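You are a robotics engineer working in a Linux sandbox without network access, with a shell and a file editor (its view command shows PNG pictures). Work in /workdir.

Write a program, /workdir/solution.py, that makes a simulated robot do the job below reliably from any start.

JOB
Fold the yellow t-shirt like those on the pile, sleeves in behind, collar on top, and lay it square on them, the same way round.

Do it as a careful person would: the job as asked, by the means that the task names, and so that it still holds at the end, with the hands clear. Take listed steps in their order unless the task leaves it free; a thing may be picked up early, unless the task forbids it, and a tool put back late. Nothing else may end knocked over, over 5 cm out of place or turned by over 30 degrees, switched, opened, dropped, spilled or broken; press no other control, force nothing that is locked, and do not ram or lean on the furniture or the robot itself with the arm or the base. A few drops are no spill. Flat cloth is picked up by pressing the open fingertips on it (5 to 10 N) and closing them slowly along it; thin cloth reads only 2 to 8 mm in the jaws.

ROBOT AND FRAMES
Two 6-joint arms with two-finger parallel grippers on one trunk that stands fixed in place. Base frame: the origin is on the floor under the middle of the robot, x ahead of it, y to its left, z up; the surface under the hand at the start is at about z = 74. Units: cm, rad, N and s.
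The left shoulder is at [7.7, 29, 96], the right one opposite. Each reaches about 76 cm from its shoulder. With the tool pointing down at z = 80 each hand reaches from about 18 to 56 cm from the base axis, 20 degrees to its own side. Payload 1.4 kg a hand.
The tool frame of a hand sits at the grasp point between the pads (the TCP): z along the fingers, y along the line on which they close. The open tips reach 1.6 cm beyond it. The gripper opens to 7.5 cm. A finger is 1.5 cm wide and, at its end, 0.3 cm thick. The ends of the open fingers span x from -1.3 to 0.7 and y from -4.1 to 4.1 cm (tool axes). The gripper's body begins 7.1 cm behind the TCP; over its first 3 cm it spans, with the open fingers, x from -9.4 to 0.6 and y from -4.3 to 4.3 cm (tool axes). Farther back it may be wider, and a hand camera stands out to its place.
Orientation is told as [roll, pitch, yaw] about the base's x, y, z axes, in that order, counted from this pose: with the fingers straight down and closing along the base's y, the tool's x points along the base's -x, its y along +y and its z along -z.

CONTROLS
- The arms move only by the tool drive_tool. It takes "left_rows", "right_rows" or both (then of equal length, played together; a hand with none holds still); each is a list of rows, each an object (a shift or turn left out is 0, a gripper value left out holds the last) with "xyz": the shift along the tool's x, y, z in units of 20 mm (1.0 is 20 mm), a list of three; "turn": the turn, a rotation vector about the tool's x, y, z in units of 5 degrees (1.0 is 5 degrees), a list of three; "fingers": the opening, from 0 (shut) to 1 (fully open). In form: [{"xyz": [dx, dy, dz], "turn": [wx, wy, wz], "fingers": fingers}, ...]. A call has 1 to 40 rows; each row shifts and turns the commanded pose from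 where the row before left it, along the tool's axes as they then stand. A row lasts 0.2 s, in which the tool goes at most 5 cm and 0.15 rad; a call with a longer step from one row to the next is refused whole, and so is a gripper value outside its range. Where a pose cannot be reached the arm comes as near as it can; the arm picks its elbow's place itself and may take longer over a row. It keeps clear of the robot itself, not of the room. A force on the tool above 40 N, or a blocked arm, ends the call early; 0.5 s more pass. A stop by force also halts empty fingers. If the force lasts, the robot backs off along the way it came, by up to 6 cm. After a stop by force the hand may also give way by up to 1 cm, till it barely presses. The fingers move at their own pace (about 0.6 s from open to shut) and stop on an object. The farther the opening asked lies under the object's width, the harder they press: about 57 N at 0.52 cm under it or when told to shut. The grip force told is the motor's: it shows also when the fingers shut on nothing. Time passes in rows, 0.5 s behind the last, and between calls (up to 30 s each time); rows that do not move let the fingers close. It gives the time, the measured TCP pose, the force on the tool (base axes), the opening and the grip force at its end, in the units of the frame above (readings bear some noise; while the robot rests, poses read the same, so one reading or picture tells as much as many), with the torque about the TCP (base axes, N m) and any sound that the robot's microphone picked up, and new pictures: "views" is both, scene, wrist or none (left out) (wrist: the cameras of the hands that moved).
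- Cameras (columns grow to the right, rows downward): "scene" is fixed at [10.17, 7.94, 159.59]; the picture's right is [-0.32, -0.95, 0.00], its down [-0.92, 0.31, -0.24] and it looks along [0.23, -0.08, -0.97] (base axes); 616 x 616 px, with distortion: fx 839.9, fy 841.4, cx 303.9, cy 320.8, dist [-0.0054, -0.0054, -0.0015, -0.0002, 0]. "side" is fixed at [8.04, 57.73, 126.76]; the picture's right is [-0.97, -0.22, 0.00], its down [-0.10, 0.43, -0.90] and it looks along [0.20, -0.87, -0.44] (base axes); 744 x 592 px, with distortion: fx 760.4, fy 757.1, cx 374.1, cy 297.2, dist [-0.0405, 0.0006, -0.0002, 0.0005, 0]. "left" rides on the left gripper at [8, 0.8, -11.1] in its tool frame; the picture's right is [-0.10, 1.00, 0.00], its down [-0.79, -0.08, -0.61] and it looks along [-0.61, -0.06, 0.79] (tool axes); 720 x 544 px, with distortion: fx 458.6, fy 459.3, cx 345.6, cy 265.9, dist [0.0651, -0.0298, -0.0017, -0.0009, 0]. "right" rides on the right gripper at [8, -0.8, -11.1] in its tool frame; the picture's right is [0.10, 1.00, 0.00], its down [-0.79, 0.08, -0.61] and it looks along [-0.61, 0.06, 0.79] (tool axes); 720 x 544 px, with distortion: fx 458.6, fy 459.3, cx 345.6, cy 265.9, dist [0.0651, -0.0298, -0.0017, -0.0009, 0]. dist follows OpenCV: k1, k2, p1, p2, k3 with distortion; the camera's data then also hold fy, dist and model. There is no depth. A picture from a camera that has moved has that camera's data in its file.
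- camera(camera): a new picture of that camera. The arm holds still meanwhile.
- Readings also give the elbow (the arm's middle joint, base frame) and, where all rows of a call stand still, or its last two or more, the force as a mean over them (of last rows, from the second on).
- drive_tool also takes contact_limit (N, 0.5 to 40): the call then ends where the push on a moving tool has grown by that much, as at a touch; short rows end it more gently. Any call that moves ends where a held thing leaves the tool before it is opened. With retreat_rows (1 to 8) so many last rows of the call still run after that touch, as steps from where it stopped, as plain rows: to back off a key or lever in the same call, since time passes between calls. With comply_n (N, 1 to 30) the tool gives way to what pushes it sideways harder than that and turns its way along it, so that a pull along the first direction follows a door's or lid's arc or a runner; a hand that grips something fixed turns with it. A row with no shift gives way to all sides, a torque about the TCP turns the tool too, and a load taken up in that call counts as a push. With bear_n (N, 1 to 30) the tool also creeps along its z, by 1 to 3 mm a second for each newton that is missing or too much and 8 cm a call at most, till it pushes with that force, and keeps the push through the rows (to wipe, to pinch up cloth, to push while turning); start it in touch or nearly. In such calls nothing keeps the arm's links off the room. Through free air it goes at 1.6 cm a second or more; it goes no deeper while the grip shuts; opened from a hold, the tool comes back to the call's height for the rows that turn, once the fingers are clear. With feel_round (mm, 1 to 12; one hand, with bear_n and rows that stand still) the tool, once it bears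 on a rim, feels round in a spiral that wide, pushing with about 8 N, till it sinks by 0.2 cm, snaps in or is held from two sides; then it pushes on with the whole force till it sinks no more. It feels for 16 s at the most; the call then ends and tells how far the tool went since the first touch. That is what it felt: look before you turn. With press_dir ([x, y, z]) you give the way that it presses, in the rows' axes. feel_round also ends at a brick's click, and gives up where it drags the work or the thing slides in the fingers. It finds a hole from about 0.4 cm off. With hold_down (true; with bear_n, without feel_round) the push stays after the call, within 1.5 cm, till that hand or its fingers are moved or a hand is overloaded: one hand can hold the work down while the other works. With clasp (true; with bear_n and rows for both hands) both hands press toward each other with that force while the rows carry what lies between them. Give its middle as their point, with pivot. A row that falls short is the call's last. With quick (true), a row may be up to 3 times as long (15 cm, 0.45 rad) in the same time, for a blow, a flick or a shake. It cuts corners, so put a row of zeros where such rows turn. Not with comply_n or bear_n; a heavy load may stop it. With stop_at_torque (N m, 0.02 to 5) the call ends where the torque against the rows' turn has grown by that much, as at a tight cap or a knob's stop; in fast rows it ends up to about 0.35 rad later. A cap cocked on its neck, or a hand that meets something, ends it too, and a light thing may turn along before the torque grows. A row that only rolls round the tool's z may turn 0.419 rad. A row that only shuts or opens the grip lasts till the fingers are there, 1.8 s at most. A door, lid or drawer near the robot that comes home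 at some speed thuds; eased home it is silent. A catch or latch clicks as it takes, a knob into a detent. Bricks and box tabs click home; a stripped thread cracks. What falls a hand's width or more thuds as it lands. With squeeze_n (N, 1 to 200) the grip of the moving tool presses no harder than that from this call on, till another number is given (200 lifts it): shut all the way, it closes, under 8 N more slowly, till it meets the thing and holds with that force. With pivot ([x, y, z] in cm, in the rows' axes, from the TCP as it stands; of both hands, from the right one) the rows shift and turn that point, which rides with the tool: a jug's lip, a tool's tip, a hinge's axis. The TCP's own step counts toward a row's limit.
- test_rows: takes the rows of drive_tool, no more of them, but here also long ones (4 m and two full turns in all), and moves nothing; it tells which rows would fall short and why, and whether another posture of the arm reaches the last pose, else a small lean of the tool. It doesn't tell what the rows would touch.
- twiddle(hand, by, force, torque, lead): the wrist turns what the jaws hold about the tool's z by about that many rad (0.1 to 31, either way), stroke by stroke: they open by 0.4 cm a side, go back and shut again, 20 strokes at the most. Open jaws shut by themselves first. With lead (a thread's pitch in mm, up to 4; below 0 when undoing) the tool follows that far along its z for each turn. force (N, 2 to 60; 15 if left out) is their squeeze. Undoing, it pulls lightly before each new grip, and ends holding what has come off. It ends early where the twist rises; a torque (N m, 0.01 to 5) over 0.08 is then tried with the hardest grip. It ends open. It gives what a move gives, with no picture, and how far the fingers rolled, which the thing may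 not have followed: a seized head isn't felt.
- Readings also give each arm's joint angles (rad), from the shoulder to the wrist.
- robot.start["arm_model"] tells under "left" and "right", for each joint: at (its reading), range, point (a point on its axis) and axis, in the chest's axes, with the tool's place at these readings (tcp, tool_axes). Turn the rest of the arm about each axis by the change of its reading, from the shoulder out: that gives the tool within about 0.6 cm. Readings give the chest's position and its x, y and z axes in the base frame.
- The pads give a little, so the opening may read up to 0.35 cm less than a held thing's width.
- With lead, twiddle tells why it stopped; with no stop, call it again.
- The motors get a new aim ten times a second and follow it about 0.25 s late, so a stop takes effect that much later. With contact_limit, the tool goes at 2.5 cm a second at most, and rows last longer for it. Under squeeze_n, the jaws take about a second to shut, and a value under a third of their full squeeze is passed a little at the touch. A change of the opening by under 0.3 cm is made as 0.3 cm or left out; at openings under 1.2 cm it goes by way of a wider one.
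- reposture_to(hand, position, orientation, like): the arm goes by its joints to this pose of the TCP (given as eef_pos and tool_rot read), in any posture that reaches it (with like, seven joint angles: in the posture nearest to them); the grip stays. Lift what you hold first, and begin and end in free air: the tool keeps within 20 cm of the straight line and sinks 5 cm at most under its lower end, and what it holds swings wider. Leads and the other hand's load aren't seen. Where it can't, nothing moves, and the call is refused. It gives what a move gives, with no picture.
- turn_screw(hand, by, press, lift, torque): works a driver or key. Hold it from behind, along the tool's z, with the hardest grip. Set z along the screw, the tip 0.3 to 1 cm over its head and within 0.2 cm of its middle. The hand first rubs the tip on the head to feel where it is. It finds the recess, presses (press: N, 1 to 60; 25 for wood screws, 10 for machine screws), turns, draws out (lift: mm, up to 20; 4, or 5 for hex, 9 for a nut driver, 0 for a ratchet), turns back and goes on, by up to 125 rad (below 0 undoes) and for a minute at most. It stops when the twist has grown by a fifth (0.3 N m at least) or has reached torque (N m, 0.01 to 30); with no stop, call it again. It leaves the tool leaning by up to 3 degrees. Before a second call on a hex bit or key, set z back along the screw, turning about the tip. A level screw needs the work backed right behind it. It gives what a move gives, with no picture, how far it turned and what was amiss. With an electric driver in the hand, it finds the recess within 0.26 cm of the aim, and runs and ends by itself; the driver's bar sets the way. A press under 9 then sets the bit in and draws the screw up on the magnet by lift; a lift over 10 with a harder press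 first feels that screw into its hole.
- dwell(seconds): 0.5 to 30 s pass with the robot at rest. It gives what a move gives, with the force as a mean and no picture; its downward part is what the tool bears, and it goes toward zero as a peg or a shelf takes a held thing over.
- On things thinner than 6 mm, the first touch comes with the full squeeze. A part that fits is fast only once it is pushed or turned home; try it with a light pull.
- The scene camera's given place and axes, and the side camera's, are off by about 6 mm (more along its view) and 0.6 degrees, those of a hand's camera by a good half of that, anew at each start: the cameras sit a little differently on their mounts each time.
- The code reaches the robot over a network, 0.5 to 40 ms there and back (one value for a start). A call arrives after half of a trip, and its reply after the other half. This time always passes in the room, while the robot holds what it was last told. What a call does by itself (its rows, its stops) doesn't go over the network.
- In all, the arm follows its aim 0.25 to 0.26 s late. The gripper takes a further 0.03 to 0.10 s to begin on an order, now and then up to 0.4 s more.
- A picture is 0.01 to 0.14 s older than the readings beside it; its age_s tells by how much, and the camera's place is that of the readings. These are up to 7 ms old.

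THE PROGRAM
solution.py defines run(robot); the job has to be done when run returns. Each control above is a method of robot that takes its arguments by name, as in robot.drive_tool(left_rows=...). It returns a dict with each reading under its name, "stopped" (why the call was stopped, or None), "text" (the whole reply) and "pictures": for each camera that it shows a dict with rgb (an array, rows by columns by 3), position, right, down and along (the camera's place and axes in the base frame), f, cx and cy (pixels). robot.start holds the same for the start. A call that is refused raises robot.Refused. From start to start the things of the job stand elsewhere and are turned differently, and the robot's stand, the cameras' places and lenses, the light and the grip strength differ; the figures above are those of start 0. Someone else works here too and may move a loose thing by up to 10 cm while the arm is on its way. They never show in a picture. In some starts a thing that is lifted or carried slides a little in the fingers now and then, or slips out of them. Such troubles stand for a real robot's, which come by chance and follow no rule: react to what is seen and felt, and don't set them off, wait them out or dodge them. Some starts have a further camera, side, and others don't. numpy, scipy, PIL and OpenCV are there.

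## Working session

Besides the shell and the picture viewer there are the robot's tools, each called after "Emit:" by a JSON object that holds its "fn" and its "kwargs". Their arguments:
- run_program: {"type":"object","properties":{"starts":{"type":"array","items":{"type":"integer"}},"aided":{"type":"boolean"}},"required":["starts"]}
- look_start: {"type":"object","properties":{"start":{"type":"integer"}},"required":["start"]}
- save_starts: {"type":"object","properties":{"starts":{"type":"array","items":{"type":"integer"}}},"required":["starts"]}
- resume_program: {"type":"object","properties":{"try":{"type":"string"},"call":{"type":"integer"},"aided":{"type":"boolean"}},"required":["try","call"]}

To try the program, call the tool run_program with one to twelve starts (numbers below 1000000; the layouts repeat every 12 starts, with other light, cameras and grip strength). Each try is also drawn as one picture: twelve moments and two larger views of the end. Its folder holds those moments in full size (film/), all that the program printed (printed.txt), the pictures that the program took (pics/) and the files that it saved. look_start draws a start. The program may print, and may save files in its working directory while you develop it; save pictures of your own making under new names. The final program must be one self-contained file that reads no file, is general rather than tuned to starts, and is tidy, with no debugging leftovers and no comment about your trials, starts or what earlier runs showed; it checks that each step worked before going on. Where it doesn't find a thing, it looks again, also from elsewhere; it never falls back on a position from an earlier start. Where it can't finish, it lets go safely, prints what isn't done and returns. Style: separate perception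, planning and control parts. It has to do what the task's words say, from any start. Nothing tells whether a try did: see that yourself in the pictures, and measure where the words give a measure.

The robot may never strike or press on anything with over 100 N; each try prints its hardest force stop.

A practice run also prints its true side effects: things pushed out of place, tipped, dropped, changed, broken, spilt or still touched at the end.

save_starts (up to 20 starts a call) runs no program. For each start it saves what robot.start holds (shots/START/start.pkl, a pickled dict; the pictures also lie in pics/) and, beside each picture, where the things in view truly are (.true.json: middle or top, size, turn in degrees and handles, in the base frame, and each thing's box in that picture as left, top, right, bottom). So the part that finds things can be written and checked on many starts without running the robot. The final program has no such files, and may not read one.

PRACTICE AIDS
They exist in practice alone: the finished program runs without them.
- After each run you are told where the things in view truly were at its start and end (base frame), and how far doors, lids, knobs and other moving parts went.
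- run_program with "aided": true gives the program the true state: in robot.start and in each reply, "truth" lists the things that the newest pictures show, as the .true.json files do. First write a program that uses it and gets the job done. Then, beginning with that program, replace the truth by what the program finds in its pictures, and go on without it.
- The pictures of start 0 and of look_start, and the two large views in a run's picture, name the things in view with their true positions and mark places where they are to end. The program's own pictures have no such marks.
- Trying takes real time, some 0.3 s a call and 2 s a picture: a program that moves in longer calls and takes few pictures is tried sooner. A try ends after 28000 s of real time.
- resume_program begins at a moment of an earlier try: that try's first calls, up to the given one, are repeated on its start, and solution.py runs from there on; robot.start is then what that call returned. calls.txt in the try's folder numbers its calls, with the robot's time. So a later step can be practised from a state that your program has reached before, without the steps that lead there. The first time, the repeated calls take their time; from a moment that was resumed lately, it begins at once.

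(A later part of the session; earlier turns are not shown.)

```bash
cd /workdir && cat src/d_motion.py
```

```text
# ======================================================================================
# Planning: arm motions
# ======================================================================================

@dataclass
class Goal:
    """Where the fingertips are to go. The tool's axes are given, or left to the planner."""
    tip: np.ndarray
    axes: np.ndarray = None
    yaw: float = None        # yaw and lean are wished for, where axes is not given
    lean: np.ndarray = None
    fingers: float = None


@dataclass
class Pinch:
    """A hold on the cloth's edge: one finger stands on the cloth at place, the other sweeps the edge toward it."""
    place: np.ndarray
    outward: np.ndarray
    opening: float = 3.8
    height: float = 0.3
    strictness: float = 10.0     # the cost of closing askew to outward
    twist: float = 0.0           # how far the wrist will have to turn while it holds

    @property
    def middle(self):
        return self.place + self.outward * self.opening / 2


class MotionPlanner:
    """Chooses the tool's orientation along given fingertip paths, clear of joint stops, robot and room."""

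    PLINTH = np.array([16.6, 44.0, 88.0])     # front, side and top of the beam that bears the arms
    NODE_SPACING = 6.0
    ROW_TURN = 0.135
    POSTURES = np.radians(np.array([(yaw, out, across) for yaw in range(-105, 106, 15)
                                    for out in range(-36, 101, 8) for across in (-28, -14, 0, 14, 28)], float))

    PINCHES = np.radians(np.array([(side + skew, lean) for side in (-90, 90) for skew in range(-60, 61, 10)
                                   for lean in range(-48, 49, 6)], float))
    CAMERA = np.array([8.0, 0.0, -12.7])      # from the fingertips, in tool axes
    SIGHT = np.array([-0.37, 0.0, 0.93])      # through the middle of the picture's free half

    def __init__(self, arms, room):
        self.arms, self.room = arms, room
        steps = (self.POSTURES[:, None] - self.POSTURES[None]).astype(np.float32)
        self.change = (steps ** 2).sum(-1)
        self.caution = 0.0       # cm added to the margins, where the robot refuses a path

    def strain(self, hand, joints, spare, reserve):
        """How far (about cm) an arm comes too near its joints' stops and its full reach."""
        gaps = 20 * (self.arms[hand].joint_room(joints) - 0.07), spare - reserve
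        return sum(np.maximum(self.caution - gap, 0) for gap in gaps)

    def violation(self, hand, tip, axes, reserve=0.8):
        """How far (about cm) poses go beyond what is safe; 0 where they are fine.

        The robot judges its own limits by the joints as read; the room meets the arm where it truly is."""
        arm, radius = self.arms[hand], ArmModel.RADII[ArmModel.HAND]
        joints, spare = arm.solve(tip - arm.offset, axes)
        balls = arm.balls(joints - arm.errors)[..., ArmModel.HAND, :]
        body = arm.balls(joints)[..., ArmModel.BODY, :] + arm.offset
        beyond = np.abs(balls) - self.PLINTH
        beyond[..., 0] = balls[..., 0] - self.PLINTH[0]
        plinth = length(np.maximum(beyond, 0)) + np.minimum(beyond.max(-1), 0) - radius
        column = np.hypot(arm.distance(balls), np.maximum(balls[..., 2] - 108, 0)) - radius
        pole = length(balls[..., :2]) - radius
        ground = body[..., 2] - ArmModel.RADII[ArmModel.BODY] - self.room.height(body)
        gaps = plinth.min(-1) - 2.0, column.min(-1) - 10.0, pole.min(-1) - 8.0
        return (self.strain(hand, joints - arm.errors, spare, reserve) + np.maximum(2.0 - ground.min(-1), 0)
                + sum(np.maximum(self.caution - gap, 0) for gap in gaps))

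    def crowding(self, balls, other_balls):
        """Like violation, for the gap between the arms, for every pair of poses; a wide gap is liked best."""
        radii, gap = ArmModel.RADII + 1.3 * (ArmModel.BALLS[:, 0] < 6), np.inf
        for mine, others in zip(balls, other_balls):
            gaps = cdist(mine.reshape(-1, 3), others.reshape(-1, 3)).reshape(mine.shape[:-1] + (-1, len(radii)))
            gap = np.minimum(gap, (gaps - radii - radii[:, None, None]).min((-1, -3)) - self.caution)
        return np.maximum(3.5 - gap, 0) + 0.004 * np.clip(9.5 - gap, 0, 6) ** 2

    def balls(self, hand, tip, axes):
        """The arm's balls: first where they truly are, then where the robot takes them to be."""
        arm = self.arms[hand]
        joints = arm.solve(tip - arm.offset, axes)[0]
        return np.array([arm.balls(joints) + arm.offset, arm.balls(joints - arm.errors)])

    def posture_of(self, hand, tip, axes):
        bearing = self.arms[hand].bearing(tip)
        yaw, lean = yaw_and_lean(axes)
        return np.array([wrap(yaw - bearing), lean @ direction(bearing), lean @ left_of(direction(bearing))])

    def axes_of(self, hand, tip, postures):
        bearing = self.arms[hand].bearing(tip)
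        out = direction(bearing)
        return tool_axes(bearing + postures[..., 0], postures[..., 1:2] * out + postures[..., 2:3] * left_of(out))

    def viewpoint(self, hand, target, distance, posture, other_pose):
        """A safe pose, near that posture, from which the hand's camera sees target beside the fingers."""
        axes = self.axes_of(hand, target, self.POSTURES)
        stretch = np.array([0.8, 1.0, 1.25, 1.55])[:, None]
        tips = target - axes @ self.CAMERA - distance * stretch[..., None] * (axes @ self.SIGHT)
        axes = np.broadcast_to(axes, tips.shape + (3,))
        cost = ((self.POSTURES - posture) ** 2 @ [0.4, 1, 1] + 2 * (stretch - 1) ** 2
                + 5 * np.maximum(TABLE_Z + TRAVEL - tips[..., 2], 0)
                + 5 * self.violation(hand, tips, axes)
                + 5 * self.crowding(self.balls(hand, tips, axes), self.balls(OTHER[hand], *other_pose))[..., 0])
        best = np.unravel_index(cost.argmin(), cost.shape)
        return Goal(tips[best], axes[best], fingers=1.0)

    def pinch_postures(self, hand, pinch):
        """Axes with both fingertips level, and how awkward each is."""
        turn, lean = self.PINCHES.T
        yaw = turn + heading(pinch.outward)
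        roll = wrap(yaw - self.arms[hand].bearing(pinch.middle))
        cost = (0.04 * roll ** 2 + 0.04 * (roll + pinch.twist) ** 2 + 4 * np.maximum(np.abs(roll + pinch.twist) - 1.8, 0) ** 2
                + lean ** 2 + pinch.strictness * np.cos(turn) ** 2)
        return tool_axes(yaw, lean[:, None] * direction(yaw)), cost

    def pinch_options(self, hand, pinch):
        """The best axes for a pinch, their cost and their balls."""
        tip = above(pinch.middle, pinch.height)
        axes, cost = self.pinch_postures(hand, pinch)
        cost += 5 * self.violation(hand, tip, axes, reserve=2.0)
        order = cost.argsort()[:80]
        return axes[order], cost[order], self.balls(hand, tip, axes[order])

    def pinch_axes(self, pinches):
        """Tool axes for pinches (hand: Pinch) that are made together, and the cost of that choice."""
        options = {hand: self.pinch_options(hand, pinch) for hand, pinch in pinches.items()}
        if len(options) == 1:
            (hand, (axes, cost, _)), = options.items()
            return {hand: axes[0]}, cost[0]
        (left, left_cost, left_balls), (right, right_cost, right_balls) = (options[hand] for hand in HANDS)
        cost = left_cost[:, None] + right_cost + 5 * self.crowding(left_balls, right_balls)
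        i, j = np.unravel_index(cost.argmin(), cost.shape)
        return {"left": left[i], "right": right[j]}, cost[i, j]

    def orient(self, hand, nodes, other_balls):
        """Axes for each node, by dynamic programming over a grid of postures."""
        options, back, total = [], [], np.zeros(1)
        for i, node in enumerate(nodes):
            if node.axes is None:
                postures = self.POSTURES
                axes = self.axes_of(hand, node.tip, postures)
                cost = postures ** 2 @ [0.05, 0.25, 0.5]
                if node.yaw is not None:
                    cost += 0.8 * wrap(postures[:, 0] + self.arms[hand].bearing(node.tip) - node.yaw) ** 2
                if node.lean is not None:
                    cost += 2.0 * ((axes[:, :2, 2] - unit(node.lean) * math.sin(length(node.lean))) ** 2).sum(-1)
                alone = self.violation(hand, node.tip, axes)
                cost += 5 * alone
                if other_balls is not None:
                    near = alone < alone.min() + 1.0
                    cost[near] += 5 * self.crowding(self.balls(hand, node.tip, axes[near]), other_balls[:, i])[:, 0]
                    cost[~near] += 50
            else:
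                postures, axes, cost = self.posture_of(hand, node.tip, node.axes)[None], node.axes[None], 0.0
            if options:
                before = options[-1][0]
                change = self.change if len(before) == len(postures) > 1 else \
                    ((postures[:, None] - before[None]) ** 2).sum(-1)
                through = 4 * change + total.astype(np.float32)
                back.append(through.argmin(1))
                total = through.min(1) + cost
            options.append((postures, axes))
        picks = [int(total.argmin())]
        for step in reversed(back):
            picks.append(step[picks[-1]])
        return np.array([axes[pick] for (_, axes), pick in zip(options, reversed(picks))])

    def worst(self, paths):
        """The worst violation along both arms' paths (hand: tips, axes), which run in step."""
        crowding = np.diagonal(self.crowding(*(self.balls(hand, *paths[hand]) for hand in HANDS)))
        violation = crowding + sum(self.violation(hand, *paths[hand]) for hand in HANDS)
        easing = violation <= np.minimum.accumulate(violation) + 0.05      # the way out of a tight spot
        return violation[~easing].max(initial=violation[-1])

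    def plan(self, poses, goals, speed):
        """Tracks from poses (hand: tip, axes) through goals (hand: list of Goal), both hands in step.

        A track holds a tip, axes and fingers for each row. Returns the tracks and the worst violation."""
        nodes, ends = {hand: [Goal(*poses[hand])] for hand in goals}, []
        for leg in zip(*goals.values()):
            count = max(length(goal.tip - nodes[hand][-1].tip) for hand, goal in zip(goals, leg))
            count = max(1, math.ceil(count / (self.NODE_SPACING - self.caution)))
            for hand, goal in zip(goals, leg):
                last = nodes[hand][-1]
                steady = last.axes is not None and goal.axes is not None and np.abs(last.axes - goal.axes).max() < 0.1
                nodes[hand] += [Goal(last.tip + (goal.tip - last.tip) * i / count, goal.axes if steady else None,
                                     goal.yaw, goal.lean) for i in range(1, count)] + [goal]
            ends.append(len(nodes[hand]) - 1)

        def still(count):
            return {hand: [np.repeat(part[None], count, 0) for part in poses[hand]] for hand in HANDS if hand not in goals}

        paths = still(ends[-1] + 1)
        for hand in list(goals) * len(goals):
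            if hand not in paths or self.worst(paths) > 0.05:
                other = self.balls(OTHER[hand], *paths[OTHER[hand]]) if OTHER[hand] in paths else None
                paths[hand] = np.array([node.tip for node in nodes[hand]], float), self.orient(hand, nodes[hand], other)
        tracks = self.timed({hand: paths[hand] for hand in goals}, goals, ends, speed)
        rows = {hand: [np.array(part) for part in zip(poses[hand], *(row[:2] for row in track))]
                for hand, track in tracks.items()}
        return tracks, self.worst({**still(len(tracks[hand]) + 1), **rows})

    def timed(self, paths, goals, ends, speed):
        """Cuts paths into rows of at most speed cm, with a row's end at each goal."""
        turns = {hand: rotation_vector(np.swapaxes(axes[:-1], 1, 2) @ axes[1:]) for hand, (_, axes) in paths.items()}
        spans = np.max([np.maximum(length(np.diff(tips, axis=0)) / speed, length(turns[hand]) / self.ROW_TURN)
                        for hand, (tips, _) in paths.items()], 0)
        clock = np.r_[0, np.cumsum(spans + 1e-6)]
        tracks = {hand: [] for hand in paths}
        for leg, (first, last) in enumerate(zip([0] + ends, ends)):
            moments = np.linspace(clock[first], clock[last], math.ceil(clock[last] - clock[first]) + 1)[1:]
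            for place in np.interp(moments, clock, np.arange(len(clock))):
                node = min(int(place), last - 1)
                part = place - node
                for hand, (tips, axes) in paths.items():
                    tracks[hand].append((tips[node] * (1 - part) + tips[node + 1] * part,
                                         axes[node] @ rotation(turns[hand][node] * part), goals[hand][leg].fingers))
        return tracks
```

```bash
cd /workdir && cat src/e_tasks.py
```

```text
# ======================================================================================
# Planning: where to take the shirt
# ======================================================================================

FLAP_LINE = 8.6      # the shirt's sides are folded in this far from its middle
AWKWARD = 4.0        # pinches that cost more are not tried


def tip_pinch(top, toward):
    """A pinch of the cloth's farthest point that way."""
    tip = top.outline[(top.outline @ toward).argmax()]
    outward = unit(tip - top.points[length(top.points - tip) < 3.5].mean(0))
    return Pinch(tip - 3.2 * outward, outward, 4.2, 1.0, strictness=3.0)


def edge_at(top, point, outward):
    """Where a line through point leaves the cloth."""
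    line = point + np.arange(-5, 5, 0.1)[:, None] * outward
    inside = top.grid.sample(top.depth, line) > 0
    return line[np.flatnonzero(inside)[-1]] if inside.any() else point


def edge_pinch(top, frame, point, outward, bite, **options):
    """A pinch of the edge near point; point and outward are given in that frame."""
    outward = frame.to_table(outward) - frame.origin
    return Pinch(edge_at(top, frame.to_table(point), outward) - bite * outward, outward, bite + 1.3, **options)


def corner_pinch(top, layout, corner, inward, bite=2.2):
    """A pinch of that corner of a shirt that may be folded over."""
    expected = layout.place(corner)
    outward = unit(layout.place(corner + 0.5 * inward) - layout.place(corner + 1.5 * inward))
    away = length(top.outline - expected)
    near = away < max(5.0, away.min() + 1)
    tip = top.outline[near][(top.outline[near] @ outward - 0.15 * away[near]).argmax()]
    return Pinch(tip - bite * outward, outward, bite + 1.3, strictness=3.0)


@dataclass
class Grasp:
    """Pinches (hand: Pinch) that are made together; collar is +1 where it lies to the hands' left, -1 to their right."""
    pinches: dict
    collar: float = 1.0
    cost: float = 0.0

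    @property
    def gap(self):
        return length(self.pinches["left"].place - self.pinches["right"].place) if len(self.pinches) > 1 else 0.0

    @property
    def frame(self):
        """From between the hands, headed so that the left one is on the left."""
        places = [self.pinches[hand].place for hand in HANDS if hand in self.pinches]
        return Frame(np.mean(places, 0), wrap(heading(places[0] - places[-1]) - np.pi / 2))


class Grasps:
    """Chooses pinches and the hands that make them."""

    def __init__(self, planner):
        self.planner = planner

    def rated(self, pinches, collar=1.0, square_up=False):
        """With square_up the hands will turn till they are side by side."""
        grasp = Grasp(pinches, collar)
        if square_up:
            grasp.pinches = {hand: replace(pinch, twist=-wrap(grasp.frame.turn)) for hand, pinch in pinches.items()}
        grasp.cost = self.planner.pinch_axes(grasp.pinches)[1]
        return grasp

    def either_way(self, first, second, square_up=False):
        """Second is the pinch nearer to the collar."""
        return cheapest([self.rated({"left": second, "right": first}, 1.0, square_up),
                         self.rated({"left": first, "right": second}, -1.0, square_up)])

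    def tip(self, top, away_from, hand_costs):
        """One hand at a point of the bundle that lies far from that place."""
        pinches = [tip_pinch(top, toward) for toward in direction(np.radians(np.arange(0, 360, 30)))]
        pinches.sort(key=lambda pinch: -length(pinch.place - away_from))
        options = []
        for pinch in pinches:
            for hand in HANDS:
                options.append(self.rated({hand: pinch}))
                options[-1].cost += hand_costs[hand] + 0.5 * (length(pinches[0].place - away_from) - length(pinch.place - away_from))
            if cheapest(options).cost < 2.0 + min(hand_costs.values()):
                break
        return cheapest(options)

    def ends(self, top, axis):
        return self.either_way(tip_pinch(top, -axis), tip_pinch(top, axis), square_up=True)

    def side_corners(self, top, layout):
        """A corner of the hem and the cuff on its side: hung by these, the shirt opens."""
        return cheapest([self.either_way(corner_pinch(top, layout, Shirt.HEM * mirror, unit([1, -1]) * mirror),
                                         corner_pinch(top, layout, Shirt.CUFF * mirror, unit([-0.16, -1]) * mirror), True)
                         for mirror in np.array([(1, 1), (1, -1)])
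                         if layout.exposed(Shirt.HEM * mirror) and layout.exposed(Shirt.CUFF * mirror)])

    def flap_line(self, top, layout):
        """The hem and a shoulder of the flat shirt, where its side is to fold; that side is ahead of the hands."""
        options = []
        for side in (1, -1):
            hem, shoulder = np.array([(Shirt.HEM[0], side * (FLAP_LINE + 1.3)), (15.6, side * (FLAP_LINE + 1.3))])
            if layout.flat_at(hem) and layout.flat_at(shoulder):
                pinches = edge_pinch(top, layout, hem, (-1, 0), 2.5), edge_pinch(top, layout, shoulder, (1, 0), 2.5)
                options.append(self.rated(dict(zip(HANDS, pinches[::side])), -side, square_up=True))
        return cheapest(options)

    def free_side(self, top, layout, side):
        """The side's edge at the hem and at the cuff."""
        return self.either_way(edge_pinch(top, layout, (-17.0, 14.0 * side), (0, side), 2.0),
                               edge_pinch(top, layout, (4.5, 20.0 * side), (0, side), 2.0))

    def strip_ends(self, top, strip, goal):
        """The middles of the hem and the collar, by which the strip is drawn to goal."""
        options = []
        for collar in (1, -1):
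            pinches = {}
            for hand in HANDS:
                end = collar * SIDE[hand]
                pinch = edge_pinch(top, strip, (end * strip.size[0] / 2, 0), (end, 0), 2.5)
                bearings = self.planner.arms[hand].bearing([pinch.place, goal.to_table(strip.to_local(pinch.place))])
                pinches[hand] = replace(pinch, twist=wrap(goal.turn - strip.turn) + bearings[0] - bearings[1])
            options.append(self.rated(pinches, collar))
        return cheapest(options)

    def end_corners(self, top, packet, inset, bite, **options):
        """Both corners of the end where the collar is."""
        return self.either_way(*(edge_pinch(top, packet, (packet.size[0] / 2 - 1.5, side * (packet.size[1] / 2 - inset)),
                                            (1, 0), bite, **options) for side in (1, -1)))


def cheapest(options):
    return min(options, key=lambda option: option.cost, default=Grasp({}, cost=np.inf))


# ======================================================================================
# Planning: where to lay the shirt
# ======================================================================================

@dataclass
class Lay:
    """A way to lay hanging cloth down along a lane, drawing it toward the lane's origin."""
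    path: tuple          # of the hands: so far ahead, so high
    cover: tuple         # two opposite corners of where the cloth comes to lie, with its collar to the left
    next_pinches: tuple  # the two that follow: so far ahead, so far left, and the heading along which they close
    turns: tuple = tuple(range(-60, 61, 10))


BY_ONE_TIP = Lay(((44, 46), (3, 4), (0, 1.5)), ((-3, -10), (42, 10)), ((-1, 0, 0), (39, 0, 0)), tuple(range(-90, 91, 10)))
BY_BOTH_ENDS = Lay(((29, 36), (32, 35), (3, 4), (0, 1.2)), ((-3, -26), (28, 26)), ((24, -12, -0.6), (24, 12, 0.6)))
BY_CORNERS = Lay(((35, 44), (38, 43), (3, 4), (0, 1.2)), ((2, -17), (35, 26)), ((21, -14, 1.57), (21, 20, 1.57)))
BY_FLAP_LINE = Lay(((31, 37), (33, 32), (6, 3.5), (0, 2.0)), ((-5, -20), (29, 21)), ((19, -16, 0), (25, 6, 0)))


class Sites:
    """Finds places where the shirt lies on bare table and the hands reach what they take next."""

    RADII = np.arange(12.0, 92.0, 2.0)
    CLOSINGS = np.radians(np.arange(0, 180, 15))
    HEIGHTS = np.arange(1.0, 50.0, 4.0)
    NEAREST = 24.5       # low hands have to stay this far ahead of the robot

    def __init__(self, planner):
        self.planner, self.room = planner, planner.room
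        arm = planner.arms["left"]
        places = arm.base[:2] + self.RADII[:, None] * [1, 0]

        def least(tips, axes, cost, reserve=2.5):
            return (cost + 5 * planner.strain("left", *arm.solve(tips[..., None, :], axes), reserve)).min(-1)

        self.pinch_costs = np.array([least(above(places, 0.5), *planner.pinch_postures("left", Pinch(places[0], outward, 0)))
                                     for outward in direction(self.CLOSINGS)])
        leans = np.radians(np.arange(-30, 95, 5))
        axes = tool_axes(0 * leans, leans[:, None] * [1, 0])
        self.carry_costs = np.array([least(above(places, height), axes, 0.15 * leans ** 2, 1.5) for height in self.HEIGHTS])

    def reach_cost(self, hand, places, height=0.5, closing=None):
        """The cost of having a hand there, or of a pinch there that closes along that heading."""
        arm = self.planner.arms[hand]
        if closing is None:
            table, row = self.carry_costs, np.full(places.shape[:-1], np.abs(self.HEIGHTS - height).argmin())
        else:
            table, row = self.pinch_costs, np.round((closing - arm.bearing(places)) / self.CLOSINGS[1]) % len(self.CLOSINGS)
        column = np.interp(arm.distance(places), self.RADII, np.arange(len(self.RADII)))
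        return ndimage.map_coordinates(table, [row, column], order=1) + 2 * np.maximum(self.NEAREST - places[..., 0], 0)

    def pair_cost(self, frames, pinches):
        """The cost of two pinches (so far ahead, so far left, closing) in each of the frames."""
        pinches = np.asarray(pinches, float)
        places, closings = frames.to_table(pinches), frames.turn + pinches[:, 2]
        left, right = (self.reach_cost(hand, places, closing=closings) for hand in HANDS)
        line = places[:, 0] - places[:, 1]
        crowding = 3 * np.maximum(np.abs(unit(line)[:, 0]) - length(line) / 50 + 0.1, 0)
        return np.where(line[:, 1] > 0, left[:, 0] + right[:, 1], left[:, 1] + right[:, 0]) + crowding

    def cover_cost(self, frames, corners):
        """The cost of covering a rectangle in each of the frames."""
        points = frames.to_table(np.stack(np.meshgrid(*np.linspace(*corners, 6).T), -1).reshape(-1, 2))
        off_pile = (np.abs(self.room.pile.to_local(points)) - self.room.pile.size / 2).max(-1)
        return (0.05 * np.maximum(2.0 - self.room.clearance(points), 0) ** 2 + 0.5 * np.maximum(3.0 - off_pile, 0) ** 2).sum(-1)

    @staticmethod
    def frames(grid, turns):
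        origins = grid.points().reshape(-1, 1, 2)
        return Frame(np.tile(origins, (len(turns), 1, 1)), np.repeat(np.radians(turns), len(origins))[:, None])

    def lane(self, lay, hands, gap, collar=1.0):
        """The best lane for that lay, and its cost."""
        lanes = self.frames(Grid((24, -30), (52, 50), 2.0), lay.turns)
        cost = (self.cover_cost(lanes, np.array(lay.cover) * [1, collar])
                + self.pair_cost(lanes, np.array(lay.next_pinches) * [1, collar, collar]) + 0.3 * lanes.turn[:, 0] ** 2)
        for hand in hands:
            for ahead, height in lay.path[1::2] + lay.path[:1]:
                cost += self.reach_cost(hand, lanes.to_table([(ahead, SIDE[hand] * gap / 2)])[:, 0], height)
        best = cost.argmin()
        return Frame(lanes.origin[best, 0], lanes.turn[best, 0]), cost[best]

    def room_behind(self, frames, size):
        """How far a strip can be drawn toward the robot by its shoulders."""
        shoulders = frames.to_table((size / 2 - [4.0, 2.4]) * np.array([(1, 1), (1, -1)]))
        return np.clip((shoulders[..., 0].min(-1, keepdims=True) - self.NEAREST) / np.abs(np.cos(frames.turn)), 0, 14)

    def halving_cost(self, frame, size):
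        """The cost of pinching a strip's shoulders there, and the packet's corners after the fold."""
        drawn = Frame(frame.origin + self.room_behind(frame, size) * frame.axis, frame.turn)
        return sum(self.planner.pinch_axes({
            hand: Pinch(site.to_table((size / 2 - [4.0, 2.4]) * [end, -SIDE[hand]]), end * site.axis, 4.8) for hand in HANDS})[1]
            for site, end in ((frame, 1), (drawn, -1)))

    def halving_site(self, strip):
        """Where the strip is best folded in half, with its collar toward the robot; and the cost."""
        frames = self.frames(Grid((38, -20), (58, 40), 1.5), range(140, 221, 10))
        pull = self.room_behind(frames, strip.size)[..., None]
        drawn = Frame(frames.origin + pull * frames.axis, frames.turn)
        along, across = strip.size / 2 - [1.5, 2.4]
        cost = (self.cover_cost(frames, (-strip.size / 2 - 1, strip.size / 2 + 1)) + 0.05 * pull[:, 0, 0]
                + self.pair_cost(frames, [(along, across, 0), (along, -across, 0)])
                + self.pair_cost(drawn, [(-along, across, 0), (-along, -across, 0)]))
        sites = [(Frame(frames.origin[i, 0], frames.turn[i, 0]), cost[i]) for i in cost.argsort()[:16:2]]
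        sites = [(site, rough, self.halving_cost(site, strip.size)) for site, rough in sites]
        site, _, exact = min(sites, key=lambda entry: entry[1] + entry[2])
        return site, exact


# ======================================================================================
# Planning: the folds
# ======================================================================================

def arc(start, end, rise, end_height):
    """Points (ahead, left, height) on a half ellipse from start to end."""
    angles = np.linspace(0, np.pi, 7)[1:]
    parts = (1 - np.cos(angles)) / 2
    return np.c_[start + parts[:, None] * (end - start), 1 + (end_height - 1) * parts + rise * np.sin(angles)]


def side_fold_ways(top, layout, grasp, side, width):
    """For each hand, the points (on the table, height) that fold the free side in and leave a strip that wide."""
    cloth, ways = layout.to_local(top.points), {}
    for hand, pinch in grasp.pinches.items():
        at_cuff = SIDE[hand] == grasp.collar
        start = layout.to_local(pinch.place)
        folded_edge = np.percentile(side * cloth[np.abs(cloth[:, 0] - (7 if at_cuff else -15)) < 3, 1], 0.5)
        end = np.array([start[0], side * (2 * (folded_edge + width) - (0.0 if at_cuff else 1.5)) - start[1]])
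        way = arc(start, end, 7.0, 2.2) if at_cuff else arc(start, end, 2.8, 1.6)
        ways[hand] = above(layout.to_table(way), way[:, 2])
    return ways


def halving_path(span):
    """Takes the shoulders over to the hem, so far ahead."""
    return (2, 5), (7, 11), (span / 2 - 1, 14.5), (span - 8, 11), (span - 2, 6), (span, 3)


def raising_path(drop, height):
    """Stands a packet up on its fold, so far behind the hands, and lifts the fold to that height."""
    return [(1 - drop * (1 - math.cos(angle)), 1 + drop * math.sin(angle)) for angle in (0.35, 0.75, 1.15, 1.57)] \
        + [(-drop, drop + height)]


def lowering_path(drop, height):
    """Sets a hanging packet's fold down at that height, and lays the packet forward."""
    return [(1, drop + height - 0.5)] + [(drop * math.cos(angle), height + 0.5 + (drop - 1) * math.sin(angle))
                                         for angle in (1.2, 0.85)] + [(0.88 * drop, height + 7), (drop, height + 2.2)]
```

```bash
cd /workdir && cat src/a_geometry.py src/b_cameras.py
```

```text
import math
from dataclasses import dataclass, replace

import cv2
import numpy as np
from scipy import ndimage, optimize
from scipy.spatial import cKDTree
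from scipy.spatial.distance import cdist
from scipy.spatial.transform import Rotation

cv2.setNumThreads(1)

# ======================================================================================
# Geometry (base frame, cm and rad)
# ======================================================================================

HANDS = ("left", "right")
OTHER = {"left": "right", "right": "left"}
SIDE = {"left": 1.0, "right": -1.0}
UP = np.array([0.0, 0.0, 1.0])
FINGERS_DOWN = np.diag([-1.0, 1.0, -1.0])
TIP = 1.6          # the fingertips reach this far beyond the TCP
JAW = 7.5          # widest opening
TABLE_Z = 74.0
TRAVEL = 13.0      # at this height the fingertips pass over all that lies on the table


class Trouble(Exception):
    """A step did not work; the caller looks again and tries anew."""


class Missed(Trouble):
    """A pinch took no hold; the shirt lies as it lay."""


def unit(v):
    v = np.asarray(v, float)
    return v / np.maximum(np.linalg.norm(v, axis=-1, keepdims=True), 1e-9)


def length(v):
    return np.linalg.norm(v, axis=-1)


def wrap(angle):
    return (angle + np.pi) % (2 * np.pi) - np.pi


def heading(v):
    v = np.asarray(v)
    return np.arctan2(v[..., 1], v[..., 0])


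def direction(angle):
    return np.stack([np.cos(angle), np.sin(angle)], -1)


def left_of(v):
    v = np.asarray(v)
    return np.stack([-v[..., 1], v[..., 0]], -1)


def above(xy, height):
    """Points at a height over the table."""
    xy = np.asarray(xy, float)[..., :2]
    return np.concatenate([xy, np.broadcast_to(TABLE_Z + np.asarray(height), xy.shape[:-1])[..., None]], -1)


def rotation(vector):
    vector = np.asarray(vector, float)
    return Rotation.from_rotvec(vector.reshape(-1, 3)).as_matrix().reshape(vector.shape + (3,))


def rotation_vector(matrix):
    return Rotation.from_matrix(matrix).as_rotvec()


def tool_axes(yaw, lean):
    """Fingers down, turned by yaw, then leaned so that they point toward the level vector lean."""
    yaw, lean = np.asarray(yaw, float), np.asarray(lean, float)
    tilt = np.stack([lean[..., 1], -lean[..., 0], np.zeros(lean.shape[:-1])], -1)
    return rotation(tilt) @ rotation(yaw[..., None] * UP) @ FINGERS_DOWN


def yaw_and_lean(axes):
    """The inverse of tool_axes."""
    fingers = axes[:, 2]
    lean = unit(fingers[:2]) * math.acos(np.clip(-fingers[2], -1, 1))
    upright = rotation([-lean[1], lean[0], 0.0]) @ axes
    return math.atan2(-upright[1, 0], -upright[0, 0]), lean


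@dataclass
class Frame:
    """An origin and a heading on the table (or stacks of them): points lie so far ahead, so far to the left."""
    origin: np.ndarray
    turn: float

    @property
    def axis(self):
        return direction(self.turn)

    def to_table(self, points):
        points = np.asarray(points, float)
        return self.origin + points[..., :1] * self.axis + points[..., 1:2] * left_of(self.axis)

    def to_local(self, points):
        return (np.asarray(points) - self.origin) @ np.array([self.axis, left_of(self.axis)]).T


class ArmModel:
    """Closed-form kinematics of one arm, and its shape as a set of balls. All methods take stacks of poses."""

    HINGES = 2, 1, 1, 1, 0, 2        # each joint turns about this axis of its link
    # link (1 upper arm, 2 forearm, 3 wrist, 6 tool), centre in that link's axes, radius
    BALLS = np.array([
        [1, 0.0, 0.0, 17.0, 4.0], [2, 0.0, 0.0, 0.0, 5.1], [2, -4.0, 0.2, 8.1, 4.2], [2, 0.2, 0.8, 15.6, 3.8],
        [3, 3.5, 0.0, -1.0, 3.5], [3, -10.5, 0.0, 8.4, 2.8], [3, -10.5, 0.2, 13.5, 2.0], [3, -11.0, -1.0, 2.5, 2.2],
        [3, -5.0, 0.0, 7.5, 2.0], [3, 0.2, 0.9, 7.5, 1.5],
        [6, -3.5, 0.0, -11.5, 3.5], [6, -1.5, 3.0, -8.6, 2.0], [6, -1.5, -3.0, -8.6, 2.0],
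        [6, -8.5, 4.0, -7.8, 2.0], [6, -8.5, -3.5, -7.8, 2.0], [6, 8.2, 0.0, -13.0, 1.7], [6, 3.0, 0.0, -14.0, 1.5],
        [6, -3.0, 3.5, -3.8, 1.8], [6, -3.0, -3.5, -3.8, 1.8], [6, 0.0, 3.0, 0.0, 1.2], [6, 0.0, -3.0, 0.0, 1.2]])
    RADII = BALLS[:, 4]
    BODY = slice(1, 17)      # from the elbow on, without the fingers
    HAND = slice(4, None)

    def __init__(self, start, hand):
        model = start["arm_model"][hand]
        chest = np.array(start["chest position"])
        point, axis, at = np.array(model["point"]) + chest, np.array(model["axis"]), model["at"]
        forearm = point[4] - point[3]
        wrist = point[5] + axis[5] * ((point[6] - point[5]) @ axis[5])
        crank = at[1] + at[3] - math.atan2(length(forearm[:2]), forearm[2])
        limits = np.delete(np.array(model["range"]), 2, 0).T - [0, 0, crank, -crank, np.pi / 2, 0]
        self.range = np.sort(limits * [-SIDE[hand], 1, 1, 1, -SIDE[hand], -SIDE[hand]], 0)
        self.base = np.r_[point[0, :2], point[1, 2]]
        self.links = np.zeros((6, 3))        # from each joint to the next, and on to the TCP
        self.links[0, 0] = length(point[1, :2] - point[0, :2])
        self.links[1:4, 2] = length(point[3] - point[1]), length(forearm), length(wrist - point[4])
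        self.links[5] = np.array(model["tool_axes"]) @ (np.array(model["tcp"]) + chest - wrist)
        self.errors = np.zeros(6)            # true joint angles less those read
        self.offset = np.zeros(3)            # true place less that which these angles give

    def bearing(self, point):
        return heading(np.asarray(point)[..., :2] - self.base[:2])

    def distance(self, point):
        return length(np.asarray(point)[..., :2] - self.base[:2])

    def solve(self, tip, axes):
        """Joint angles for fingertips at tip, and the reach to spare in cm."""
        upper, fore, neck = self.links[1:4, 2]
        fingers = axes[..., 2]
        wrist = tip - TIP * fingers - axes @ self.links[5]
        bearing = self.bearing(wrist)
        out = np.stack([np.cos(bearing), np.sin(bearing), 0 * bearing], -1)
        pitch = np.arctan2((fingers * out).sum(-1), fingers[..., 2]) % (2 * np.pi)
        radius = self.distance(wrist) - self.links[0, 0] - neck * np.sin(pitch)
        rise = wrist[..., 2] - self.base[2] - neck * np.cos(pitch)
        span = np.hypot(radius, rise)
        bend = np.arccos(np.clip((span ** 2 - upper ** 2 - fore ** 2) / (2 * upper * fore), -1, 1))
        shoulder = np.arctan2(radius, rise) - np.arctan2(fore * np.sin(bend), upper + fore * np.cos(bend))
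        hinge = np.cos(pitch)[..., None] * out - np.sin(pitch)[..., None] * UP
        roll = np.arctan2((axes[..., 0] * np.cross(fingers, hinge)).sum(-1), (axes[..., 0] * hinge).sum(-1))
        swing = np.arcsin(np.clip((fingers * np.cross(out, UP)).sum(-1), -1, 1))
        return np.stack([bearing, shoulder, bend, pitch - shoulder - bend, swing, roll], -1), upper + fore - span

    def frames(self, joints):
        """Origin and axes of each link, and last of the tool."""
        origin, axes, frames = self.base, np.broadcast_to(np.eye(3), joints.shape[:-1] + (3, 3)), []
        for hinge, link, angle in zip(self.HINGES, self.links, np.moveaxis(joints, -1, 0)):
            i, j, sin, cos = (hinge + 1) % 3, (hinge + 2) % 3, np.sin(angle)[..., None], np.cos(angle)[..., None]
            axes = axes.copy()
            axes[..., i], axes[..., j] = cos * axes[..., i] + sin * axes[..., j], cos * axes[..., j] - sin * axes[..., i]
            frames.append((origin, axes))
            origin = origin + axes @ link
        return frames + [(origin, axes)]

    def balls(self, joints):
        return np.concatenate([origin[..., None, :] + self.BALLS[self.BALLS[:, 0] == i, 1:4] @ np.swapaxes(axes, -1, -2)
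                               for i, (origin, axes) in enumerate(self.frames(joints))], -2)

    def joint_room(self, joints):
        return np.minimum(joints - self.range[0], self.range[1] - joints).min(-1)

    def twists(self, tip, axes):
        """For each joint, the tool's turn and the tip's shift as that joint turns by one rad (one pose)."""
        frames = self.frames(self.solve(tip, axes)[0])
        return np.array([np.r_[link[:, hinge], np.cross(link[:, hinge], tip - origin)]
                         for hinge, (origin, link) in zip(self.HINGES, frames)])


class Grid:
    """Square cells on the table; the first index runs along x, the second along y."""

    def __init__(self, low, high, step):
        self.low, self.step = np.asarray(low, float)[:2], step
        self.shape = tuple(np.round((np.asarray(high)[:2] - self.low) / step).astype(int))

    @classmethod
    def around(cls, centre, radius, step):
        return cls(np.asarray(centre)[:2] - radius, np.asarray(centre)[:2] + radius, step)

    def points(self):
        return self.place(np.moveaxis(np.indices(self.shape), 0, -1))

    def place(self, cells):
        return self.low + self.step * np.asarray(cells)

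    def cells(self, points):
        return (np.asarray(points)[..., :2] - self.low) / self.step

    def read(self, layer, points):
        cells = np.clip(np.round(self.cells(points)).astype(int), 0, np.array(self.shape) - 1)
        return layer[cells[..., 0], cells[..., 1]]

    def sample(self, layer, points):
        """Like read, but between the cells too."""
        cells = self.cells(points)
        values = ndimage.map_coordinates(layer, cells.reshape(-1, 2).T, order=1, mode="nearest", output=float)
        return values.reshape(cells.shape[:-1])

    def fill(self, polygon):
        corners = np.round(self.cells(polygon)[:, ::-1] * 16).astype(np.int32)
        return cv2.fillPoly(np.zeros(self.shape, np.uint8), [corners], 1, shift=4) > 0

    def hull(self, points):
        return self.fill(cv2.convexHull(points.astype(np.float32))[:, 0])

    def outline(self, mask):
        """The outer edge of the mask's largest part, counter-clockwise."""
        contours = cv2.findContours(mask.astype(np.uint8), cv2.RETR_EXTERNAL, cv2.CHAIN_APPROX_NONE)[0]
        return self.place(max(contours, key=cv2.contourArea)[:, 0, ::-1])

    def depth(self, mask):
        """Distance from the mask's edge: positive inside, negative outside."""
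        inside, outside = (cv2.distanceTransform(part.astype(np.uint8), cv2.DIST_L2, 5) for part in (mask, ~mask))
        return (np.clip(inside - 0.5, 0, 1e4) - np.clip(outside - 0.5, 0, 1e4)) * self.step

    def grow(self, mask, by):
        return self.depth(mask) > -by

    def area(self, mask):
        return mask.sum() * self.step ** 2


def largest_part(mask):
    labels, count = ndimage.label(mask)
    return labels == 1 + np.bincount(labels.ravel())[1:].argmax() if count else mask


# ======================================================================================
# Perception: cameras and their calibration
# ======================================================================================

NOTHING, UNKNOWN, TABLE, YELLOW, RED, BLUE = range(6)


def colour_classes(rgb):
    """Sorts pixels by two log ratios: one that a colour cast leaves alone, one taken against the table's."""
    red, green, blue = cv2.split(np.log(cv2.GaussianBlur(rgb.astype(np.float32), (0, 0), 1.0) + 4))
    greenish, warmth = green - red + 0.8 * (green - blue), red - blue
    table = (greenish > 0.2) & (warmth < 0.35)
    warmth -= np.median(warmth[table]) if table.mean() > 0.02 else -0.1
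    classes = np.full(greenish.shape, UNKNOWN, np.uint8)
    classes[greenish > 0.17] = TABLE
    classes[(greenish > 0.12) & (warmth > 0.55)] = YELLOW
    classes[greenish < -0.3] = RED
    classes[(greenish < 0.17) & (warmth < -0.2)] = BLUE
    return classes


class View:
    """A picture and its camera; hand_pose is the pose as read of the hand that bears the camera."""

    def __init__(self, name, picture, hand_pose=None):
        self.name, self.hand_pose = name, hand_pose
        self.rgb = np.asarray(picture["rgb"])
        self.focus = np.array([picture["f"], picture.get("fy", picture["f"])])
        self.centre = np.array([picture["cx"], picture["cy"]])
        self.distortion = np.array(picture.get("dist", np.zeros(5)), float)
        self.given = np.array(picture["position"], float), np.array([picture[key] for key in ("right", "down", "along")])
        self.position, self.axes = self.given
        self.classes = colour_classes(self.rgb)

    def correct(self, twist):
        self.position, self.axes = self.given[0] + twist[3:], self.given[1] @ rotation(twist[:3]).T

    def project(self, points):
        local = (points - self.position) @ self.axes.T
        x, y = np.moveaxis(local[..., :2] / np.maximum(local[..., 2:], 1e-3), -1, 0)
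        k1, k2, p1, p2, k3 = self.distortion
        r2 = np.minimum(x * x + y * y, 1.5)
        gain = 1 + r2 * (k1 + r2 * (k2 + r2 * k3))
        bent = np.stack([x * gain + 2 * p1 * x * y + p2 * (r2 + 2 * x * x),
                         y * gain + 2 * p2 * x * y + p1 * (r2 + 2 * y * y)], -1)
        return np.where((r2 < 1.5)[..., None], bent * self.focus + self.centre, -1e3)

    def from_above(self, grid, height):
        """Colour classes and log brightness as they lie on a level plane at that height."""
        pixels = self.project(above(grid.points(), height)).astype(np.float32)
        shrink = grid.step * self.focus[0] * abs(self.axes[2, 2]) / (self.position[2] - TABLE_Z - height)
        shade = cv2.GaussianBlur(self.rgb.mean(-1, dtype=np.float32), (0, 0), max(0.6, 0.5 * shrink))
        return (cv2.remap(self.classes, pixels, None, cv2.INTER_NEAREST, borderValue=NOTHING),
                cv2.remap(np.log(shade + 10), pixels, None, cv2.INTER_LINEAR, borderMode=cv2.BORDER_REPLICATE))


def fine_pattern(shade, cells):
    """Creases, seams and weave, without the light's slow changes."""
    return np.tanh(8 * (shade - cv2.GaussianBlur(shade, (0, 0), cells)))


class Calibration:
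    """Finds the joints' offsets and the cameras' true places from features that several views share."""

    # An arm's errors: six joint offsets, a shift of the whole arm, and its camera's turn and shift.
    HAND_SPREAD = np.array([0.008, 0.006, 0.012, 0.05, 0.025, 0.045] + [0.25] * 3 + [0.006] * 3 + [0.22] * 3)
    FIXED_SPREAD = np.array([0.007] * 3 + [0.4] * 3)
    PLAY = np.array([0.001, 0.001, 0.001, 0.003, 0.003, 0.004])     # of each joint, anew in each view

    def __init__(self, arms):
        self.arms = arms
        self.errors = {"left": np.zeros(15), "right": np.zeros(15), "scene": np.zeros(6)}
        # In the middle of its range an arm's fingertips are about right, whatever its joints' offsets.
        self.middle = {hand: arm.twists(np.array([40.0, 24 * SIDE[hand], 90.0]), FINGERS_DOWN) * [0, 0, 0, 1, 1, 1]
                       for hand, arm in arms.items()}

    def adopt(self, errors):
        self.errors = errors
        for hand, arm in self.arms.items():
            arm.errors = errors[hand][:6]
            arm.offset = errors[hand][6:9] - arm.errors @ self.middle[hand][:, 3:]

    def twists(self, hand, tip, axes):
        return np.vstack([self.arms[hand].twists(tip, axes) - self.middle[hand], np.eye(6)[3:]])

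    def error_at(self, hand, tip, axes):
        twist = self.errors[hand][:9] @ self.twists(hand, tip, axes)
        return twist[3:], rotation(twist[:3])

    def true_pose(self, hand, tip, axes):
        """The pose that a hand has where it reads so."""
        shift, turn = self.error_at(hand, tip, axes)
        return tip + shift, turn @ axes

    def read_pose(self, hand, tip, axes):
        """What a hand reads where it has that pose."""
        read = tip, axes
        for _ in range(3):
            shift, turn = self.error_at(hand, *read)
            read = tip - shift, turn.T @ axes
        return read

    def effects(self, view):
        """The camera's turn and shift for each error."""
        if view.hand_pose is None:
            return np.eye(6)
        tip, axes = view.hand_pose
        joints = self.twists(view.name, tip, axes)
        joints[:, 3:] += np.cross(joints[:, :3], view.given[0] - tip)
        return np.vstack([joints, np.kron(np.eye(2), axes.T)])

    def apply(self, view):
        view.correct(self.errors[view.name] @ self.effects(view))
        return view

    @staticmethod
    def features(view, centre):
        grid, height = Grid.around(centre, 16, 0.07), 2.0
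        classes, shade = view.from_above(grid, height)
        picture = (127 + 127 * fine_pattern(shade, 12)).astype(np.uint8)
        usable = grid.grow(classes == YELLOW, 0.4) & ~grid.grow(grid.grow(classes <= UNKNOWN, -0.2), 0.5)
        found, looks = cv2.SIFT_create(700, contrastThreshold=0.02).detectAndCompute(picture, usable.astype(np.uint8))
        if len(found) < 20:
            return None
        rays = unit(above(grid.place([point.pt[::-1] for point in found]), height) - view.position)
        return rays @ view.axes.T, looks, np.radians([point.angle for point in found])

    @staticmethod
    def shared(first, second):
        """Rays (in each camera's axes) to the features that two views have in common."""
        pairs = cv2.BFMatcher().knnMatch(first[1], second[1], k=2)
        pairs = np.array([(best.queryIdx, best.trainIdx) for best, other in pairs
                          if best.distance < 0.8 * other.distance], int).reshape(-1, 2)
        pairs = pairs[np.abs(wrap(first[2][pairs[:, 0]] - second[2][pairs[:, 1]])) < 0.5]
        if len(pairs) < 12:
            return None
        rays = first[0][pairs[:, 0]], second[0][pairs[:, 1]]
        fits = cv2.findEssentialMat(*(ray[:, :2] / ray[:, 2:] for ray in rays), np.eye(3), cv2.RANSAC, 0.999, 0.0025)[1]
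        if fits is None or fits.sum() < 12:
            return None
        keep = np.flatnonzero(fits)
        keep = keep[::math.ceil(len(keep) / 40)]
        return rays[0][keep], rays[1][keep]

    def fit(self, views, centre):
        """Adjusts to views of the shirt lying about centre; returns the names of the views that took part."""
        features = [self.features(view, centre) for view in views]
        links = [(i, j, self.shared(features[i], features[j])) for i in range(len(views)) for j in range(i)
                 if features[i] and features[j]]
        links = [link for link in links if link[2]]
        if not links:
            return []
        owners = [np.concatenate([np.full(len(link[2][0]), link[k]) for link in links]) for k in (0, 1)]
        rays = [np.concatenate([link[2][k] @ views[link[k]].given[1] for link in links]) for k in (0, 1)]
        first = {"left": 0, "right": 15, "scene": 30}
        spread = np.r_[self.HAND_SPREAD, self.HAND_SPREAD, self.FIXED_SPREAD, np.tile(self.PLAY, len(views))]
        effects = np.zeros((len(views), len(spread), 6))
        for i, view in enumerate(views):
            own = self.effects(view)
            effects[i, first[view.name]:first[view.name] + len(own)] = own
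            if view.hand_pose is not None:
                effects[i, 36 + 6 * i:42 + 6 * i] = own[:6] + self.middle[view.name]
        places = np.array([view.given[0] for view in views])

        def misfit(scaled, width):
            twists = (scaled * spread) @ effects
            turns, moved = rotation(twists[:, :3]), places + twists[:, 3:]
            a, b = (np.einsum("nij,nj->ni", turns[owners[k]], rays[k]) for k in (0, 1))
            base = moved[owners[1]] - moved[owners[0]]
            normals = np.cross(base, a), np.cross(base, b)
            miss = 500 * (normals[0] * b).sum(-1) / np.hypot(length(normals[0]), length(normals[1]))
            return np.r_[np.sign(miss) * width * np.sqrt(np.log1p((miss / width) ** 2)), scaled]

        scaled = np.zeros(len(spread))
        for width in (20.0, 3.0, 0.8):
            scaled = optimize.least_squares(misfit, scaled, args=(width,), max_nfev=8).x
        self.adopt({name: (scaled * spread)[first[name]:first[name] + len(self.errors[name])] for name in first})
        for view, twist in zip(views, (scaled * spread) @ effects):
            view.correct(twist)
        return [views[i].name for i in np.unique(owners)]
```

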